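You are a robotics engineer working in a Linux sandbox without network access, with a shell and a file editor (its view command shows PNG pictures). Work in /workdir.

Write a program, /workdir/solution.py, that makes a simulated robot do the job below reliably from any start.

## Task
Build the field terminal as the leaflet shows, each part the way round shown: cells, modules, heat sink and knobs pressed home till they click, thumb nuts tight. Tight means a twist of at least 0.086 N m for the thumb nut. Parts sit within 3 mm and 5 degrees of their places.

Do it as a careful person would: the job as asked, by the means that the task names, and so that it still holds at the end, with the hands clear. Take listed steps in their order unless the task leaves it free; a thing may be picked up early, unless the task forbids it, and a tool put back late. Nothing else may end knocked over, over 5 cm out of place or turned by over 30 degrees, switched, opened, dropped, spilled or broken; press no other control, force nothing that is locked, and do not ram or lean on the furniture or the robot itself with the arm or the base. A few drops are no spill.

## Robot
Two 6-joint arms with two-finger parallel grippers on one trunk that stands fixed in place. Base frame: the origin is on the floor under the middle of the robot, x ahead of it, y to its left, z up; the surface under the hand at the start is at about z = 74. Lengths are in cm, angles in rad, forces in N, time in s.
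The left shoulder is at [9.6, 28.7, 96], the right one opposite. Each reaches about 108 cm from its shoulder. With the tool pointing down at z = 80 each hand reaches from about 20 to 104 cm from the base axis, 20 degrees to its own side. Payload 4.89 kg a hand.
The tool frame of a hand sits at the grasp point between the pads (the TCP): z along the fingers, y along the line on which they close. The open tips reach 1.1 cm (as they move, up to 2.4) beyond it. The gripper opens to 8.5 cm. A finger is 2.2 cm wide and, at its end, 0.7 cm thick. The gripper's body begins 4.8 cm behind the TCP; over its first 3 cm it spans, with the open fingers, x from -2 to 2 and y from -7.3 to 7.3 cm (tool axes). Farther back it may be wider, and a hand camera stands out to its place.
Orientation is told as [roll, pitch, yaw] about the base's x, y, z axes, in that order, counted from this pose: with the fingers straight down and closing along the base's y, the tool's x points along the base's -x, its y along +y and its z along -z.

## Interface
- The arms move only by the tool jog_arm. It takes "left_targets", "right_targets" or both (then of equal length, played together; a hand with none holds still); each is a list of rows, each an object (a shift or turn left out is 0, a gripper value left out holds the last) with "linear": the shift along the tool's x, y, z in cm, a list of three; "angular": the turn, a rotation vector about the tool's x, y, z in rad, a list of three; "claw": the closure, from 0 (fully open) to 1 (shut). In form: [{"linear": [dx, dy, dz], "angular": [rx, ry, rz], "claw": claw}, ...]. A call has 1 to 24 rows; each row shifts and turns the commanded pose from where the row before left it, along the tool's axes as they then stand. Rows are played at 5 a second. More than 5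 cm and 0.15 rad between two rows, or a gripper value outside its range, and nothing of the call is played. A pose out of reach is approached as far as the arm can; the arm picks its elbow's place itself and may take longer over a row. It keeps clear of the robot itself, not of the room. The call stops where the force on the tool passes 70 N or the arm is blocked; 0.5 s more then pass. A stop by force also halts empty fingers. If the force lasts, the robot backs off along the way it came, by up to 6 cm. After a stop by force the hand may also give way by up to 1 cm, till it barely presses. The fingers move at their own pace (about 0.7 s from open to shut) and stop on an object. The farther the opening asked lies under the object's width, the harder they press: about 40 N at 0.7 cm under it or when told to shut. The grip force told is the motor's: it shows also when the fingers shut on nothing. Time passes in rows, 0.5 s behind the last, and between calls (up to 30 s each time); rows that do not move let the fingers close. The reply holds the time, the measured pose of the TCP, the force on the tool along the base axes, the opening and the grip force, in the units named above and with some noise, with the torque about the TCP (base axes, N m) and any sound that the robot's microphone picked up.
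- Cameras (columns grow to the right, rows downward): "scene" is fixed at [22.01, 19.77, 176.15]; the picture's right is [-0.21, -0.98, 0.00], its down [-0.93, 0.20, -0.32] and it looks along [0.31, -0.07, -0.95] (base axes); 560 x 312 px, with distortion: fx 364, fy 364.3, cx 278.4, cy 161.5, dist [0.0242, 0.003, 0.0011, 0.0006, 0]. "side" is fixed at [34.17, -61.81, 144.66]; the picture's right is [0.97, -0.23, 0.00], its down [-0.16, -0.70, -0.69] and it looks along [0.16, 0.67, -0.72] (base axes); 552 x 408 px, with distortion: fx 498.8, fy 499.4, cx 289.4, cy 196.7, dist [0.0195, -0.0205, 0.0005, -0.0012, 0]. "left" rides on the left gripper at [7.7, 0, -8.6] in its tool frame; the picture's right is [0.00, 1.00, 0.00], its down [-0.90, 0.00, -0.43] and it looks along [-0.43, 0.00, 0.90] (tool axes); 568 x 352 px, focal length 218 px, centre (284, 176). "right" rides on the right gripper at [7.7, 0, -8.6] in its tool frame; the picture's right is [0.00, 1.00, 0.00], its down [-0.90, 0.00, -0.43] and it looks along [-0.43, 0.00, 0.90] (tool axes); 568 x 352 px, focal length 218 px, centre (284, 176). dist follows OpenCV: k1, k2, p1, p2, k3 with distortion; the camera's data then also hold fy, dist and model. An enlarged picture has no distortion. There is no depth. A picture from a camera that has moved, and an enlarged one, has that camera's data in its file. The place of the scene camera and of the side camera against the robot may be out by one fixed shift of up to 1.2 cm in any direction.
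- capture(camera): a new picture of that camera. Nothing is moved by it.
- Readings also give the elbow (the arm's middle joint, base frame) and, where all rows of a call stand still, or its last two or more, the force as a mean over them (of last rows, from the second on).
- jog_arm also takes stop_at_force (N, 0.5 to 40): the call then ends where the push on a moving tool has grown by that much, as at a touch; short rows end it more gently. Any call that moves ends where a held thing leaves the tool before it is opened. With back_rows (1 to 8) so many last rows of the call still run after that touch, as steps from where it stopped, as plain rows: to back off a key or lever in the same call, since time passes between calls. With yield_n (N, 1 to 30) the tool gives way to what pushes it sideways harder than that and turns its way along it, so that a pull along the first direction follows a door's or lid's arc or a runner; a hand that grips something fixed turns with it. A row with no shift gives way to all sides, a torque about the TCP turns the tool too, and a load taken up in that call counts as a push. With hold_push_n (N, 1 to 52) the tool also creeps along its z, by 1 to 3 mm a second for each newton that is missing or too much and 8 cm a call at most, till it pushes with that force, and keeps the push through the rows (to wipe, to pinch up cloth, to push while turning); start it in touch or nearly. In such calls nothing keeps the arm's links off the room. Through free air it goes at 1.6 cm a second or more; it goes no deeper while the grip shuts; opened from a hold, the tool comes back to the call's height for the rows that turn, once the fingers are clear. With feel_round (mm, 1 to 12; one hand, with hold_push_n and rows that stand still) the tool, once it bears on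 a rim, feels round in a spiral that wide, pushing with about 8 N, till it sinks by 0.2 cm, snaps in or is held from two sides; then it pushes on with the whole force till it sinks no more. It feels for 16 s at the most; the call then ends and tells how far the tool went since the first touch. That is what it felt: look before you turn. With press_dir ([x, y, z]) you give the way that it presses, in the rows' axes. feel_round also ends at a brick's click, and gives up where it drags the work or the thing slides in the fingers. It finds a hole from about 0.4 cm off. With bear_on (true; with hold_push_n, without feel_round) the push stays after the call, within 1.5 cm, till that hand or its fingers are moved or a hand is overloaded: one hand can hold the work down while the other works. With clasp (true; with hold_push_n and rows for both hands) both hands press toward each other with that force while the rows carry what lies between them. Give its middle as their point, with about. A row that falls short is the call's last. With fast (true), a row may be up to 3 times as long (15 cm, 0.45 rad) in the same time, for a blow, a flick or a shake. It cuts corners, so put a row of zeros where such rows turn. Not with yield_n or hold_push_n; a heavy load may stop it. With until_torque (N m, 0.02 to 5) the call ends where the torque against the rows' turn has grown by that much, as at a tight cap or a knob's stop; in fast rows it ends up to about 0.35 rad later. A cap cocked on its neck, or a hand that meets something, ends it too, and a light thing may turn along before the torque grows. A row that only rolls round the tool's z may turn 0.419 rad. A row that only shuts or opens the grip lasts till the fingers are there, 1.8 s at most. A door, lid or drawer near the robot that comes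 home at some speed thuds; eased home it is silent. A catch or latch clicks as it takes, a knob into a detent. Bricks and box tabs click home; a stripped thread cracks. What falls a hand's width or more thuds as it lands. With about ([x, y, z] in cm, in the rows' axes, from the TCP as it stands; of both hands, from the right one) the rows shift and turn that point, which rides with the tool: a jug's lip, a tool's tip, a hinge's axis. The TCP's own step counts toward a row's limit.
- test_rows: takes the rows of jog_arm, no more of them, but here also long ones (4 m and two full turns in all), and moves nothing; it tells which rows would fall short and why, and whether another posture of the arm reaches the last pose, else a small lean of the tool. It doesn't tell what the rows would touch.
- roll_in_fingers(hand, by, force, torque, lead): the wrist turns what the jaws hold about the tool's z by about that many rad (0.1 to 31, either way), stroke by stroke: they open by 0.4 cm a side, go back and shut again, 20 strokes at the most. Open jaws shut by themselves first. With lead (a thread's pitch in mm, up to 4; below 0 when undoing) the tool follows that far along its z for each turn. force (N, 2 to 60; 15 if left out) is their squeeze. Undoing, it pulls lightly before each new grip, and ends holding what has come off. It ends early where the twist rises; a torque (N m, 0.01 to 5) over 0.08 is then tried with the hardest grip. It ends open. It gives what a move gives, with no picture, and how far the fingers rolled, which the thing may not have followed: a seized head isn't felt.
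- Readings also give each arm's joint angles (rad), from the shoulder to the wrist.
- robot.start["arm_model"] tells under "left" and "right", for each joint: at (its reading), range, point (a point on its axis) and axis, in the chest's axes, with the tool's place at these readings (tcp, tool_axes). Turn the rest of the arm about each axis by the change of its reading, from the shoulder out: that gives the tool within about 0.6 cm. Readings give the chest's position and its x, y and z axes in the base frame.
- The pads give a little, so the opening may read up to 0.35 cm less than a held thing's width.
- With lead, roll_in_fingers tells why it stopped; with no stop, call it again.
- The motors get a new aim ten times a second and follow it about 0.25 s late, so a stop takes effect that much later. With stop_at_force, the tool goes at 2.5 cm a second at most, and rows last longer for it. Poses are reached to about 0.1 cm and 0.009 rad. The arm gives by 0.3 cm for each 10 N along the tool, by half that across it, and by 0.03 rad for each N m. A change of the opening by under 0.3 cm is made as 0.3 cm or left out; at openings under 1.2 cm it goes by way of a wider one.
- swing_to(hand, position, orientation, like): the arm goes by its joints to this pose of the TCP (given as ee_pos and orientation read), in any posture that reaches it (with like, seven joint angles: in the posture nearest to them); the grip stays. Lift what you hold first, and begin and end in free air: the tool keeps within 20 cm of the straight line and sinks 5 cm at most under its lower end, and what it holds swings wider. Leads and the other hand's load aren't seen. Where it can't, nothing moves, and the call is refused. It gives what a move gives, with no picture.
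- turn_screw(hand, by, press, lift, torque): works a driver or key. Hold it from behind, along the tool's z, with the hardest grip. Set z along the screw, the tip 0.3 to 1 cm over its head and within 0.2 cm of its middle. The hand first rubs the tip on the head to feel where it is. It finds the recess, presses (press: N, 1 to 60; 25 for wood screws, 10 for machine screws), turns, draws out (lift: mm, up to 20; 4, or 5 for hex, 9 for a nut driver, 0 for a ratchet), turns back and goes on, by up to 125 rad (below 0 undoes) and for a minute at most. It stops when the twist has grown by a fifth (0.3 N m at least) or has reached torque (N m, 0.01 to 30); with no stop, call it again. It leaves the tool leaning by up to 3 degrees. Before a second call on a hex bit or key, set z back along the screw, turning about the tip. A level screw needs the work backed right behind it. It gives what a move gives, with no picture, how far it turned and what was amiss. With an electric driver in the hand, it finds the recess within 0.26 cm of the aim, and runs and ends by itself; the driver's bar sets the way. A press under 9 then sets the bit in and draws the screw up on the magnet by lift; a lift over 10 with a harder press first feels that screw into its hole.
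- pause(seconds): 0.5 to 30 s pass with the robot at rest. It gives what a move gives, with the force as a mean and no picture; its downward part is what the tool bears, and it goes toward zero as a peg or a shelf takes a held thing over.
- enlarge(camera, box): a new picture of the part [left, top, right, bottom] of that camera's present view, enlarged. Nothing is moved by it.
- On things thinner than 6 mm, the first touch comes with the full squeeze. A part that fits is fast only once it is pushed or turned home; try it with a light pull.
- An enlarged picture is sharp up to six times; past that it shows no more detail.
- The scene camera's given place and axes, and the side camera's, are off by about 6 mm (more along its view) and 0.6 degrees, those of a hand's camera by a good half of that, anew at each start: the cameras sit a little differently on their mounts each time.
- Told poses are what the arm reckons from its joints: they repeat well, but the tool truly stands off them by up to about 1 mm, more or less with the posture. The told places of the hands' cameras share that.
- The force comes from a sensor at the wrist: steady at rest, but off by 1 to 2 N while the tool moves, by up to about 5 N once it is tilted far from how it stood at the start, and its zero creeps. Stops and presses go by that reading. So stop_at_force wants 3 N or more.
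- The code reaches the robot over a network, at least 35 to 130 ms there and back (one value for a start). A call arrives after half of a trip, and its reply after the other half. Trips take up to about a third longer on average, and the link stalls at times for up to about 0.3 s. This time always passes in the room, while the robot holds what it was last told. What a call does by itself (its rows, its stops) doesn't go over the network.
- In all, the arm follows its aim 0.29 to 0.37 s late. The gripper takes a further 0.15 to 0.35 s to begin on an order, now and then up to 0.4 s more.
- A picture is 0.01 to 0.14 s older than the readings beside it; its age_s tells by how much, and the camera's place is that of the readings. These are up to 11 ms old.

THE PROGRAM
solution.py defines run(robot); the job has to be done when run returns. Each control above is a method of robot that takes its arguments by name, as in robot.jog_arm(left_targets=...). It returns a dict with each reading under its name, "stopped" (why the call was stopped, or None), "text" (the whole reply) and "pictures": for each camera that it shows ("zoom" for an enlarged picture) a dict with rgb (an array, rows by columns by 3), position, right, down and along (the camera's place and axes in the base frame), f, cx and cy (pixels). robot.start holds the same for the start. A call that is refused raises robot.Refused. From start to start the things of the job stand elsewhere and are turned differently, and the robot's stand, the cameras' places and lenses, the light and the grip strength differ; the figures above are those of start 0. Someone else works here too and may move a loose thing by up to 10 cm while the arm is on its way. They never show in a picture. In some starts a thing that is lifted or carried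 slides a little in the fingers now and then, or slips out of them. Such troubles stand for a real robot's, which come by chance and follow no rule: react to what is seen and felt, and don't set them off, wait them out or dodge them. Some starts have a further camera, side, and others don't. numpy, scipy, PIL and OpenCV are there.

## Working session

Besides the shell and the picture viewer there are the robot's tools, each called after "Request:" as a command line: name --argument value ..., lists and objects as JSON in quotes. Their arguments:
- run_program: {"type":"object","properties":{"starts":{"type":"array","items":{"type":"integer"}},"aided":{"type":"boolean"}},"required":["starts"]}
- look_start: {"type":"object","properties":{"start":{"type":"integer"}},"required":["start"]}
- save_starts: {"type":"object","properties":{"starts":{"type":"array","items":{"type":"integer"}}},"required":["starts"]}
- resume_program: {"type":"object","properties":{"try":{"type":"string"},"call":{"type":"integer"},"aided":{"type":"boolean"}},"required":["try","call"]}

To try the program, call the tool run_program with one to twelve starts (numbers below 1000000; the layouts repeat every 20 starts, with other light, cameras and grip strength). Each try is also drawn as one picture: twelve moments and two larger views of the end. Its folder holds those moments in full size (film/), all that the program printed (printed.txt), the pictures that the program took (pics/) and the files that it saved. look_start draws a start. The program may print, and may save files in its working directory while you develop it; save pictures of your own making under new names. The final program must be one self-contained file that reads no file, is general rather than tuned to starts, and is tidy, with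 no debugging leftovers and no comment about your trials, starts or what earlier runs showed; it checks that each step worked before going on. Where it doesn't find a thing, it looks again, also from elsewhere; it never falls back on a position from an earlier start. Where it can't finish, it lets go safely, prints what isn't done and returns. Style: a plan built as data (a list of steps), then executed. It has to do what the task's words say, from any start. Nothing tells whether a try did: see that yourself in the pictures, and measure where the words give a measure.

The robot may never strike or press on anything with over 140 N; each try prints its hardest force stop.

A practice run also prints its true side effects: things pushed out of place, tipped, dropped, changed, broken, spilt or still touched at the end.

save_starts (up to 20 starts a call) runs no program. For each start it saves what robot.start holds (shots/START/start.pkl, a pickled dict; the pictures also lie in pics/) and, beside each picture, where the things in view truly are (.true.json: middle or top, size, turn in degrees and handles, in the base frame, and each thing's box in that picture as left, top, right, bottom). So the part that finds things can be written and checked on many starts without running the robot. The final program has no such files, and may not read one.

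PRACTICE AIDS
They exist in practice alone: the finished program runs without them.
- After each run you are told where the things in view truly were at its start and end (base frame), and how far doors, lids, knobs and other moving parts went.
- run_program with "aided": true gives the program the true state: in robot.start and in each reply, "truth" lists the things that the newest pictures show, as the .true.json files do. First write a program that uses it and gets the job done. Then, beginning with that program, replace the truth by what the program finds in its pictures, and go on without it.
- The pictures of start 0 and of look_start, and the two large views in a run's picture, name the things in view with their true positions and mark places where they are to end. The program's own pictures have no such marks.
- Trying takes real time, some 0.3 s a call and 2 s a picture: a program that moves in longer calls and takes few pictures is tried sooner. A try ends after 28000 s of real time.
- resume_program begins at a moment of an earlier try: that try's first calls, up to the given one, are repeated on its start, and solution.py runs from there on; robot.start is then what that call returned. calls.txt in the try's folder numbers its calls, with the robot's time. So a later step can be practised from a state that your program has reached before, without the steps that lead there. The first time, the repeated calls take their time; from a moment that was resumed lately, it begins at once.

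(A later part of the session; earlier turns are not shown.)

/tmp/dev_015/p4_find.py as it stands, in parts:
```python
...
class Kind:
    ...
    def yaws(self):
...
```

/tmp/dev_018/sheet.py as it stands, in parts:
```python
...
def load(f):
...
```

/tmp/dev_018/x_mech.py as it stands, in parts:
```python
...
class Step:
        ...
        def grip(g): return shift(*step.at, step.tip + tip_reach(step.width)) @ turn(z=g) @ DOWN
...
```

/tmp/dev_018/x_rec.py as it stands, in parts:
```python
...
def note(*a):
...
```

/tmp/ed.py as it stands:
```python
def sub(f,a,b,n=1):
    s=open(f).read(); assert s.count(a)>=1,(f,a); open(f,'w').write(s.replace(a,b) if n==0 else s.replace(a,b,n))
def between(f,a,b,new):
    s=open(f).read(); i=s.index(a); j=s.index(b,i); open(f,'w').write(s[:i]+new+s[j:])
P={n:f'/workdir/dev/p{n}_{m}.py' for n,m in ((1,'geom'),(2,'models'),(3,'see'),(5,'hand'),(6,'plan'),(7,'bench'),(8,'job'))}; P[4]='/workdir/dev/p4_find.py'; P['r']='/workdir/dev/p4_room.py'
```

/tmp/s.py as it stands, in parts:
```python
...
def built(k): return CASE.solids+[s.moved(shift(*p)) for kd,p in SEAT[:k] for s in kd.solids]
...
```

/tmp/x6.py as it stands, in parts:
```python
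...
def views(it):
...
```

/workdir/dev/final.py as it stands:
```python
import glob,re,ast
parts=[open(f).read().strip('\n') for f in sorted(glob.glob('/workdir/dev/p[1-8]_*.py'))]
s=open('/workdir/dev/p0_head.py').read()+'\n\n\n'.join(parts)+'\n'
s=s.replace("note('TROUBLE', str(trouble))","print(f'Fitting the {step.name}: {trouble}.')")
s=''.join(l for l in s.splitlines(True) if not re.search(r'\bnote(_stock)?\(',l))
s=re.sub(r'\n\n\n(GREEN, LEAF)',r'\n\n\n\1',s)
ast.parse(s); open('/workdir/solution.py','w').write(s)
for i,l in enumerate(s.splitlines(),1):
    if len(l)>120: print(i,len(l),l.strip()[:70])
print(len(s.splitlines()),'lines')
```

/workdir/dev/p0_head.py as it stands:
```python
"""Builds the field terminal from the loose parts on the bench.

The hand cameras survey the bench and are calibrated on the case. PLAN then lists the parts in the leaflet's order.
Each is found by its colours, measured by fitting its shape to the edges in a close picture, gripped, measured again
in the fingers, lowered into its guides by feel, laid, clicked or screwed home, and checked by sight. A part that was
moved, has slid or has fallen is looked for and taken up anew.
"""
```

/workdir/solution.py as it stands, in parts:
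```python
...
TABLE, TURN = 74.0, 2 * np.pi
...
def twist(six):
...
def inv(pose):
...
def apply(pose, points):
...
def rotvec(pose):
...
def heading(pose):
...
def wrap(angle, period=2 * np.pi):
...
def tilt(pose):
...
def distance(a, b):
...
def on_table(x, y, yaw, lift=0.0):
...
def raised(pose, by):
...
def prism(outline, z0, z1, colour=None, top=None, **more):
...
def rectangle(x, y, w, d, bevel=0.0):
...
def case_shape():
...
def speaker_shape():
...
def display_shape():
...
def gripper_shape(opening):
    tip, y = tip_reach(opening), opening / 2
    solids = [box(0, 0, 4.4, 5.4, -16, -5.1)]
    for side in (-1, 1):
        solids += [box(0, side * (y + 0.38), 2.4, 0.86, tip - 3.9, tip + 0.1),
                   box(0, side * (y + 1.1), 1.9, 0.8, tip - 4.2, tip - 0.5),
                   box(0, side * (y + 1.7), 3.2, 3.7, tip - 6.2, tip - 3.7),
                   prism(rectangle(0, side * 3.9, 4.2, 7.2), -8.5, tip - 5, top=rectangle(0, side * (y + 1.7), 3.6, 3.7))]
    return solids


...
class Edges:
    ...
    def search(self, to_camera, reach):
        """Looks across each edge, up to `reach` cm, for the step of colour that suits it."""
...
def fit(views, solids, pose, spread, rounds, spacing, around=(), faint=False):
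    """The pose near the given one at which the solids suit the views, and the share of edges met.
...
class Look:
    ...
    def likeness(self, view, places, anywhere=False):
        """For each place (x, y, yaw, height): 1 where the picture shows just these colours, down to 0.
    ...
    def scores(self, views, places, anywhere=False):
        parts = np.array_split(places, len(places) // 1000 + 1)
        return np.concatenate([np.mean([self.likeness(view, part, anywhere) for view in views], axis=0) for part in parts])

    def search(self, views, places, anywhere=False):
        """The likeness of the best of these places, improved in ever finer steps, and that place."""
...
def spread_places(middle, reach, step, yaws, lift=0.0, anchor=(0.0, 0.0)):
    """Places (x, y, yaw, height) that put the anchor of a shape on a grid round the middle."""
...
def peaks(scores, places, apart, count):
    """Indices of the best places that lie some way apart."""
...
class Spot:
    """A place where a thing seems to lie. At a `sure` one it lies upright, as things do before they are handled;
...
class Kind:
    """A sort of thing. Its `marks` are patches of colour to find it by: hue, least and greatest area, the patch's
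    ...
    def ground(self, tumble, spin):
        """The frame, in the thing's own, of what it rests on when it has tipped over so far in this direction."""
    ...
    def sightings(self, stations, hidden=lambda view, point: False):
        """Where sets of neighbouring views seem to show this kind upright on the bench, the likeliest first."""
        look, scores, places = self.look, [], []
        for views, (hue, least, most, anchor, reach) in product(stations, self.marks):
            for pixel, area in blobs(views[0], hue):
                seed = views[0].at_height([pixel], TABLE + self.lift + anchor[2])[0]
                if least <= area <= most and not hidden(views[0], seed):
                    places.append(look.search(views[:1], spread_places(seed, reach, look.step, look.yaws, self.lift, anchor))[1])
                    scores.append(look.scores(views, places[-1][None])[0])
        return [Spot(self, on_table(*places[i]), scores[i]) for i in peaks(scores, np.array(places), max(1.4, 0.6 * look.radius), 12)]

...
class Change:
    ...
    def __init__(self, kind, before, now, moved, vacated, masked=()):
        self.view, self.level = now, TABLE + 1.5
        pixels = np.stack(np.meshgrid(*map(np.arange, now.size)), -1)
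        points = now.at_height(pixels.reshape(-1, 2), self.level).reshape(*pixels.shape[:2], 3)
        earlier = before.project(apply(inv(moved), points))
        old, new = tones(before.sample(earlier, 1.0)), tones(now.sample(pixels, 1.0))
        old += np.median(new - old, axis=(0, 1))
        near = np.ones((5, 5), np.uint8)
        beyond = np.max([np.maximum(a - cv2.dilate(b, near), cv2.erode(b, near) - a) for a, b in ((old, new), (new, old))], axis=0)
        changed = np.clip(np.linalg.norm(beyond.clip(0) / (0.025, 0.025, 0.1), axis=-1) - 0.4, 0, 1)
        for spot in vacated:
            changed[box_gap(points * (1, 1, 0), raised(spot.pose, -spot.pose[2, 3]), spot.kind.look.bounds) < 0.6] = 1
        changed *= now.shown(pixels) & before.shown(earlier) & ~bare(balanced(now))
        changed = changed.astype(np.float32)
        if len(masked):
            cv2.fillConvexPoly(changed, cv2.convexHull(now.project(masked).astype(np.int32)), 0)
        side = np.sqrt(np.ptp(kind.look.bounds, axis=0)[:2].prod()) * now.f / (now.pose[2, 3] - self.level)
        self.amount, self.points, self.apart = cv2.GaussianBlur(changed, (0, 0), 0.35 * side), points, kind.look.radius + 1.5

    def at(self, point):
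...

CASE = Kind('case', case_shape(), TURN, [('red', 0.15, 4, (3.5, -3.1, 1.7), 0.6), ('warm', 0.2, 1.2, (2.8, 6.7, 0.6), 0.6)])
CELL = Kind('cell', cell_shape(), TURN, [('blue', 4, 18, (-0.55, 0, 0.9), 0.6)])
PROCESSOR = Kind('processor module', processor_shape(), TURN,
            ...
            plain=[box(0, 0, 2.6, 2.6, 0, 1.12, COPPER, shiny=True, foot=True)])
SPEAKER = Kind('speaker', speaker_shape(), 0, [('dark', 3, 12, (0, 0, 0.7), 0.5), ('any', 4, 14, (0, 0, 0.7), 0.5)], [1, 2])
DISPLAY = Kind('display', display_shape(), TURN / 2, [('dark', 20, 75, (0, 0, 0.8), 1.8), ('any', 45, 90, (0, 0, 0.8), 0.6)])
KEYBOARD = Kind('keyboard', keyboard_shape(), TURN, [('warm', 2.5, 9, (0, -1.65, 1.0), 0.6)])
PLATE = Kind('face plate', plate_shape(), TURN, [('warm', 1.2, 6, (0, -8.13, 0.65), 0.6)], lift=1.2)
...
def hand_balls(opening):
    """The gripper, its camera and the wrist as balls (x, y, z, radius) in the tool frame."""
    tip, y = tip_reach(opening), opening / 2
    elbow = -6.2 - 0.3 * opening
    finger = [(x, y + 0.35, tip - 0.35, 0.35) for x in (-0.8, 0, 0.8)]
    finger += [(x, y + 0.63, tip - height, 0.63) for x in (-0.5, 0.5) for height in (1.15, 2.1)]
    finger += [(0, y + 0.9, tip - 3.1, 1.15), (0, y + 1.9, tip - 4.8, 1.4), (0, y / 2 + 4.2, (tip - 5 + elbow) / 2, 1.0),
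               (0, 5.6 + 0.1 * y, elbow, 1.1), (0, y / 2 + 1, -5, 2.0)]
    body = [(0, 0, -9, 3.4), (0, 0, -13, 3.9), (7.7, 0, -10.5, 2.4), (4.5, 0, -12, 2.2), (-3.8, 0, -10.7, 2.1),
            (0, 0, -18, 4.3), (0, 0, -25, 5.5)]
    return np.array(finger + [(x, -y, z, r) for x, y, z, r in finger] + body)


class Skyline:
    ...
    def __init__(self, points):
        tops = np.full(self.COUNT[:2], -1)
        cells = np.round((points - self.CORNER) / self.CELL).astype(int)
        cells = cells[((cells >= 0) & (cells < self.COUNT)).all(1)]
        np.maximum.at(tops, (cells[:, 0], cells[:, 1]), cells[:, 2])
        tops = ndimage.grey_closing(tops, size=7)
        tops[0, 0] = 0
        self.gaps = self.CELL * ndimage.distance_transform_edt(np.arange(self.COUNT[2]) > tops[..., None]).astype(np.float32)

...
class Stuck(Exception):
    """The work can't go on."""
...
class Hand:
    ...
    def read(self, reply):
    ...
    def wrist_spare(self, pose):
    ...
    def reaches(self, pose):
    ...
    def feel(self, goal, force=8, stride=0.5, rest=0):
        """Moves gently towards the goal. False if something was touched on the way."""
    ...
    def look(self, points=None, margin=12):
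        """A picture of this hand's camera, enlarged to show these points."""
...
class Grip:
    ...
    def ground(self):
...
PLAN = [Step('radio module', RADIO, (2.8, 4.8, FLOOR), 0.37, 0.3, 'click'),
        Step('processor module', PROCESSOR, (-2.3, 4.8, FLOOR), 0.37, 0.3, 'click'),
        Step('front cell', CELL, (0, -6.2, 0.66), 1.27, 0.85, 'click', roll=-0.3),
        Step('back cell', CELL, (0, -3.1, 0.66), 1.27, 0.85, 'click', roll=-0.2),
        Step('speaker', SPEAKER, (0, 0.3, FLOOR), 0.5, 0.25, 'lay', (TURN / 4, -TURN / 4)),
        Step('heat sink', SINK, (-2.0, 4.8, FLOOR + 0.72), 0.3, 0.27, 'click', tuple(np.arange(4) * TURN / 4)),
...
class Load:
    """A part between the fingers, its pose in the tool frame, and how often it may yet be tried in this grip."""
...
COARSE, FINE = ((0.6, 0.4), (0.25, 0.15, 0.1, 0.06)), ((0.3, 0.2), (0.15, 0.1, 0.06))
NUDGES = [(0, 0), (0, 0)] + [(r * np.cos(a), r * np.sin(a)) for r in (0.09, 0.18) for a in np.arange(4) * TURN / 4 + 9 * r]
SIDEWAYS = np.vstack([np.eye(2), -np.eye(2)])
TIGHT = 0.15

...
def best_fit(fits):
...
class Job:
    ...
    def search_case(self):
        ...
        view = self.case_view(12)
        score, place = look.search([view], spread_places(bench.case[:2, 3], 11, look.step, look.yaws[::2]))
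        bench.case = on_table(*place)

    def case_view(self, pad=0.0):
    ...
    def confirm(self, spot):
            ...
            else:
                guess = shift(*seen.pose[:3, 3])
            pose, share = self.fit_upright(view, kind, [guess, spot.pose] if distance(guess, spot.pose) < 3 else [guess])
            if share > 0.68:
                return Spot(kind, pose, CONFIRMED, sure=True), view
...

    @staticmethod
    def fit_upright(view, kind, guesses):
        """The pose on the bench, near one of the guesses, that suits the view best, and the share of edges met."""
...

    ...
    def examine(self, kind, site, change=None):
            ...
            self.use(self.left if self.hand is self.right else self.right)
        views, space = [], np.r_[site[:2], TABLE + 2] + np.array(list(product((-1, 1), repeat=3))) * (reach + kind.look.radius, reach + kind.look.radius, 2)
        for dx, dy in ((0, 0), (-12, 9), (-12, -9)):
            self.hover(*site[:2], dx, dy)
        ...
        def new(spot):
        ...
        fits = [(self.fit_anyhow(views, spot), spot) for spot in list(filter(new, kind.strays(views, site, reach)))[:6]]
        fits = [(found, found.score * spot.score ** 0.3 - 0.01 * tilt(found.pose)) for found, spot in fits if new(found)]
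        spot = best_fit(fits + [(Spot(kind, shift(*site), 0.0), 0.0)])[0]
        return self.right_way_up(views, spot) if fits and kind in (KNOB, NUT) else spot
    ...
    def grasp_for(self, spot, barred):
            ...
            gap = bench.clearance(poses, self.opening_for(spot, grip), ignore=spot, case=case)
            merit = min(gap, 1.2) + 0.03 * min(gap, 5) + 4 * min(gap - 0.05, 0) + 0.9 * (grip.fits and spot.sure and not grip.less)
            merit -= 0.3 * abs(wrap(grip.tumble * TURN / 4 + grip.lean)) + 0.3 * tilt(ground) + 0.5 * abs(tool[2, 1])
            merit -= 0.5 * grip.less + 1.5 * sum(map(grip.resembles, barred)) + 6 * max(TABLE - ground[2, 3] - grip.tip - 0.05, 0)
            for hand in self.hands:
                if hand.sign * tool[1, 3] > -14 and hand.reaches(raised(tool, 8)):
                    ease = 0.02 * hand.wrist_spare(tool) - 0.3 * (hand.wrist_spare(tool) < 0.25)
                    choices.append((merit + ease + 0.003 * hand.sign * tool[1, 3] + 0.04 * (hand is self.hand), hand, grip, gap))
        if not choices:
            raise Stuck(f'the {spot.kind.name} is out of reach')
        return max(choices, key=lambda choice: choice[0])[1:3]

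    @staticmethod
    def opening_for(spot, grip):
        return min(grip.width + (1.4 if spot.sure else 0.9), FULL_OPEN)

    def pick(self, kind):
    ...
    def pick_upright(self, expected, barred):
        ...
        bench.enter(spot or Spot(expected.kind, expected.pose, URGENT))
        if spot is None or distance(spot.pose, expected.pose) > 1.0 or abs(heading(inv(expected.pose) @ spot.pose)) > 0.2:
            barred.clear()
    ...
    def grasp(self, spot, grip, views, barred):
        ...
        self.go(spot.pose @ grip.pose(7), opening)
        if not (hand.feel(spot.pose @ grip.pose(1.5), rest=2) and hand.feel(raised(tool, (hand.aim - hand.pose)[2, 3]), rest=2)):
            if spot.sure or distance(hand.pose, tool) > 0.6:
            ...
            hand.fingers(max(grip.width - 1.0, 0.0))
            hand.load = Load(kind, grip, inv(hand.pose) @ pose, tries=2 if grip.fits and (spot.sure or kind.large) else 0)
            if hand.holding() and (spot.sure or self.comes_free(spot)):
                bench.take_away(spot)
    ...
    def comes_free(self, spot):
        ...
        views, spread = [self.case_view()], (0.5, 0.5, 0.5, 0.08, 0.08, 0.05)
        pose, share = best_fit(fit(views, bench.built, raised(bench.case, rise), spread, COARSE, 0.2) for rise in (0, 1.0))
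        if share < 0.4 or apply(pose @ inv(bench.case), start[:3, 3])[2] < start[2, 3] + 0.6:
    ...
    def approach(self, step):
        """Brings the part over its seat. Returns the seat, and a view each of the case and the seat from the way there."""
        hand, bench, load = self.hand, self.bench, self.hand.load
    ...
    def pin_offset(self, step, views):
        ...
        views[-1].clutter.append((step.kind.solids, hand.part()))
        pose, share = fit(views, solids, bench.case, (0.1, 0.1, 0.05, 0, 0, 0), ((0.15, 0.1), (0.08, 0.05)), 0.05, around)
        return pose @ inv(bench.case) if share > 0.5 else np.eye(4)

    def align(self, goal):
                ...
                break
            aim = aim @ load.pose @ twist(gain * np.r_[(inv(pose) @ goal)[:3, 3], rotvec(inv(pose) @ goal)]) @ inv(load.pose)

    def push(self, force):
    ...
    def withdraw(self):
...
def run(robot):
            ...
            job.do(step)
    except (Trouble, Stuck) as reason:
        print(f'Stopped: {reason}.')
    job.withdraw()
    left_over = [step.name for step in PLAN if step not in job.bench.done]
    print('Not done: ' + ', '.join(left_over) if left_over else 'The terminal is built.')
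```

```bash
cd /workdir; python3 - <<'E'
exec(open('/tmp/ed.py').read())
sub(P[2],"""                   prism(rectangle(0, side * 3.9, 4.2, 7.2), -8.5, tip - 5, top=rectangle(0, side * (y + 1.7), 3.6, 3.7))]""",
"""                   prism(rectangle(0, side * 3.9, 4.2, 7.2), -8.5, tip - 5,
                         top=rectangle(0, side * (y + 1.7), 3.6, 3.7))]""")
sub(P[4],"""        return np.concatenate([np.mean([self.likeness(view, part, anywhere) for view in views], axis=0) for part in parts])""",
"""        return np.hstack([[self.likeness(view, part, anywhere) for view in views] for part in parts]).mean(0)""")
sub(P[4],"""                    places.append(look.search(views[:1], spread_places(seed, reach, look.step, look.yaws, self.lift, anchor))[1])
""","""                    around = spread_places(seed, reach, look.step, look.yaws, self.lift, anchor)
                    places.append(look.search(views[:1], around)[1])
""")
sub(P[4],"""        return [Spot(self, on_table(*places[i]), scores[i]) for i in peaks(scores, np.array(places), max(1.4, 0.6 * look.radius), 12)]""",
"""        best = peaks(scores, np.array(places), max(1.4, 0.6 * look.radius), 12)
        return [Spot(self, on_table(*places[i]), scores[i]) for i in best]""")
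sub(P[4],"""        beyond = np.max([np.maximum(a - cv2.dilate(b, near), cv2.erode(b, near) - a) for a, b in ((old, new), (new, old))], axis=0)
""","""        beyond = np.max([np.maximum(a - cv2.dilate(b, near), cv2.erode(b, near) - a)
                         for a, b in ((old, new), (new, old))], axis=0)
""")
sub(P[4],"""        self.amount, self.points, self.apart = cv2.GaussianBlur(changed, (0, 0), 0.35 * side), points, kind.look.radius + 1.5
""","""        self.amount = cv2.GaussianBlur(changed, (0, 0), 0.35 * side)
        self.points, self.apart = points, kind.look.radius + 1.5
""")
sub(P[4],"CASE = Kind('case', case_shape(), TURN, [(","CASE = Kind('case', case_shape(), TURN,\n            [(")
sub(P[4],"SPEAKER = Kind('speaker', speaker_shape(), 0, [(","SPEAKER = Kind('speaker', speaker_shape(), 0,\n               [(")
sub(P[4],"DISPLAY = Kind('display', display_shape(), TURN / 2, [(","DISPLAY = Kind('display', display_shape(), TURN / 2,\n               [(")
sub(P['r'],"""    finger += [(0, y + 0.9, tip - 3.1, 1.15), (0, y + 1.9, tip - 4.8, 1.4), (0, y / 2 + 4.2, (tip - 5 + elbow) / 2, 1.0),
               (0, 5.6 + 0.1 * y, elbow, 1.1), (0, y / 2 + 1, -5, 2.0)]""","""    finger += [(0, y + 0.9, tip - 3.1, 1.15), (0, y + 1.9, tip - 4.8, 1.4), (0, y / 2 + 1, -5, 2.0),
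               (0, y / 2 + 4.2, (tip - 5 + elbow) / 2, 1.0), (0, 5.6 + 0.1 * y, elbow, 1.1)]""")
sub(P['r'],"""        self.gaps = self.CELL * ndimage.distance_transform_edt(np.arange(self.COUNT[2]) > tops[..., None]).astype(np.float32)""",
"""        free = np.arange(self.COUNT[2]) > tops[..., None]
        self.gaps = self.CELL * ndimage.distance_transform_edt(free).astype(np.float32)""")
sub(P[8],"NUDGES = [(0, 0), (0, 0)] + [(r * np.cos(a), r * np.sin(a)) for r in (0.09, 0.18) for a in np.arange(4) * TURN / 4 + 9 * r]",
"NUDGES = [(0, 0), (0, 0), (0.06, 0.06), (-0.06, 0.06), (-0.06, -0.06), (0.06, -0.06), *0.18 * SIDEWAYS]")
sub(P[8],"SIDEWAYS = np.vstack([np.eye(2), -np.eye(2)])\n","")
sub(P[8],"NUDGES =","SIDEWAYS = np.vstack([np.eye(2), -np.eye(2)])\nNUDGES =")
sub(P[8],"""            pose, share = self.fit_upright(view, kind, [guess, spot.pose] if distance(guess, spot.pose) < 3 else [guess])
""","""            guesses = [guess, spot.pose] if distance(guess, spot.pose) < 3 else [guess]
            pose, share = self.fit_upright(view, kind, guesses)
""")
sub(P[8],"""        views, space = [], np.r_[site[:2], TABLE + 2] + np.array(list(product((-1, 1), repeat=3))) * (reach + kind.look.radius, reach + kind.look.radius, 2)
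""","""        views, wide = [], reach + kind.look.radius
        space = apply(on_table(*site[:2], 0), list(product((-wide, wide), (-wide, wide), (0, 4))))
""")
sub(P[8],"""        fits = [(found, found.score * spot.score ** 0.3 - 0.01 * tilt(found.pose)) for found, spot in fits if new(found)]
""","""        fits = [(fine, fine.score * rough.score ** 0.3 - 0.01 * tilt(fine.pose)) for fine, rough in fits if new(fine)]
""")
between(P[8],"            merit = min(gap, 1.2) + 0.03","    @staticmethod\n    def opening_for","""            merit = min(gap, 1.2) + 0.03 * min(gap, 5) + 4 * min(gap - 0.05, 0)
            merit += 0.9 * (grip.fits and spot.sure and not grip.less) - 0.5 * grip.less
            merit -= 0.3 * abs(wrap(grip.tumble * TURN / 4 + grip.lean)) + 0.3 * tilt(ground) + 0.5 * abs(tool[2, 1])
            merit -= 1.5 * sum(map(grip.resembles, barred)) + 6 * max(TABLE - ground[2, 3] - grip.tip - 0.05, 0)
            for hand in self.hands:
                if hand.sign * tool[1, 3] > -14 and hand.reaches(raised(tool, 8)):
                    ease = 0.02 * hand.wrist_spare(tool) - 0.3 * (hand.wrist_spare(tool) < 0.25)
                    ease += 0.003 * hand.sign * tool[1, 3] + 0.04 * (hand is self.hand)
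                    choices.append((merit + ease, hand, grip))
        if not choices:
            raise Stuck(f'the {spot.kind.name} is out of reach')
        note('  grasp', *[(c[1].side, round(c[2].turn, 2), c[2].tumble, c[2].lean, c[2].less, round(c[0], 1)) for c in [max(choices, key=lambda c: c[0])]])
        return max(choices, key=lambda choice: choice[0])[1:]

""")
sub(P[8],"""        if spot is None or distance(spot.pose, expected.pose) > 1.0 or abs(heading(inv(expected.pose) @ spot.pose)) > 0.2:""",
"""        if not spot or distance(spot.pose, expected.pose) > 1.0 or abs(heading(inv(expected.pose) @ spot.pose)) > 0.2:""")
sub(P[8],"""        if not (hand.feel(spot.pose @ grip.pose(1.5), rest=2) and hand.feel(raised(tool, (hand.aim - hand.pose)[2, 3]), rest=2)):""",
"""        clear = hand.feel(spot.pose @ grip.pose(1.5), rest=2)
        if not (clear and hand.feel(raised(tool, (hand.aim - hand.pose)[2, 3]), rest=2)):""")
sub(P[8],"""            hand.load = Load(kind, grip, inv(hand.pose) @ pose, tries=2 if grip.fits and (spot.sure or kind.large) else 0)
""","""            ready = grip.fits and (spot.sure or kind.large)
            hand.load = Load(kind, grip, inv(hand.pose) @ pose, tries=2 if ready else 0)
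""")
sub(P[8],"""        pose, share = best_fit(fit(views, bench.built, raised(bench.case, rise), spread, COARSE, 0.2) for rise in (0, 1.0))""",
"""        pose, share = best_fit(fit(views, bench.built, raised(bench.case, by), spread, COARSE, 0.2) for by in (0, 1))""")
sub(P[8],"Brings the part over its seat. Returns the seat, and a view each of the case and the seat from the way there.","Brings the part over its seat. Returns the seat, and views of the case and the pin from the way there.")
sub(P[8],"""        pose, share = fit(views, solids, bench.case, (0.1, 0.1, 0.05, 0, 0, 0), ((0.15, 0.1), (0.08, 0.05)), 0.05, around)
""","""        rounds = (0.15, 0.1), (0.08, 0.05)
        pose, share = fit(views, solids, bench.case, (0.1, 0.1, 0.05, 0, 0, 0), rounds, 0.05, around)
""")
sub(P[8],"""            aim = aim @ load.pose @ twist(gain * np.r_[(inv(pose) @ goal)[:3, 3], rotvec(inv(pose) @ goal)]) @ inv(load.pose)
""","""            rest = inv(pose) @ goal
            aim = aim @ load.pose @ twist(gain * np.r_[rest[:3, 3], rotvec(rest)]) @ inv(load.pose)
""")
sub(P[8],"""    except (Trouble, Stuck) as reason:
        print(f'Stopped: {reason}.')
    job.withdraw()
    left_over = [step.name for step in PLAN if step not in job.bench.done]
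    print('Not done: ' + ', '.join(left_over) if left_over else 'The terminal is built.')""","""    except (Trouble, Stuck) as reason:
        print(f'Stopped: {reason}.')
    finally:
        job.withdraw()
        left_over = [step.name for step in PLAN if step not in job.bench.done]
        print('Not done: ' + ', '.join(left_over) if left_over else 'The terminal is built.')""")
E
sed -i 's/s=re.sub(r.\\n\\n\\n(GREEN.*//' dev/final.py; python3 dev/final.py; python3 - <<'E'
import ast,re,collections
s=open('/workdir/solution.py').read(); t=ast.parse(s)
# unused locals and module names
names=collections.Counter(re.findall(r'[A-Za-z_]\w*',s))
print([n for n in {x.name for x in ast.walk(t) if isinstance(x,(ast.FunctionDef,ast.ClassDef))}|{x.id for x in ast.walk(t) if isinstance(x,ast.Name) and isinstance(x.ctx,ast.Store)}|{x.attr for x in ast.walk(t) if isinstance(x,ast.Attribute) and isinstance(x.ctx,ast.Store)} if names[n]<2])
for f in ast.walk(t):
    if isinstance(f,ast.FunctionDef):
        st={x.id for x in ast.walk(f) if isinstance(x,ast.Name) and isinstance(x.ctx,ast.Store)}|{a.arg for a in f.args.args}; ld={x.id for x in ast.walk(f) if isinstance(x,ast.Name) and isinstance(x.ctx,ast.Load)}
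        if st-ld-{'_'}: print(f.name,st-ld-{'_'})
import builtins
alln={x.id for x in ast.walk(t) if isinstance(x,ast.Name) and isinstance(x.ctx,ast.Load)}
defs={x.id for x in ast.walk(t) if isinstance(x,ast.Name) and isinstance(x.ctx,ast.Store)}|{x.name for x in ast.walk(t) if isinstance(x,(ast.FunctionDef,ast.ClassDef,ast.ExceptHandler))}|{a.arg for a in ast.walk(t) if isinstance(a,ast.arg)}|{(a.asname or a.name) for a in ast.walk(t) if isinstance(a,ast.alias)}
print('undefined',alln-defs-set(dir(builtins)))
E
python3 -c "
import time;t=time.time();import solution;print(time.time()-t, solution.NUDGES)"; rm -rf __pycache__
```

```text
1920 lines
['run']
search_case {'score'}
lay {'step'}
undefined set()
0.9295892715454102 [(0, 0), (0, 0), (0.06, 0.06), (-0.06, 0.06), (-0.06, -0.06), (0.06, -0.06), array([0.18, 0.  ]), array([0.  , 0.18]), array([-0.18, -0.  ]), array([-0.  , -0.18])]
```

```bash
cd /workdir; python3 - <<'E'
exec(open('/tmp/ed.py').read())
sub(P[8],"""        score, place = look.search([view], spread_places(bench.case[:2, 3], 11, look.step, look.yaws[::2]))
        note('searched case', score, place)
""","""        place = look.search([view], spread_places(bench.case[:2, 3], 11, look.step, look.yaws[::2]))[1]
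        note('searched case', place)
""")
sub(P[8],"""    except (Trouble, Stuck) as reason:
        print(f'Stopped: {reason}.')
    finally:
        job.withdraw()
        left_over = [step.name for step in PLAN if step not in job.bench.done]
        print('Not done: ' + ', '.join(left_over) if left_over else 'The terminal is built.')""","""    except Exception as reason:
        note(traceback.format_exc()[-700:])
        print(f'Stopped: {reason}.')
    job.withdraw()
    left_over = [step.name for step in PLAN if step not in job.bench.done]
    print('Not done: ' + ', '.join(left_over) if left_over else 'The terminal is built.')""")
E
python3 dev/final.py; cp solution.py /tmp/clean_019.py
```

```text
1919 lines
```

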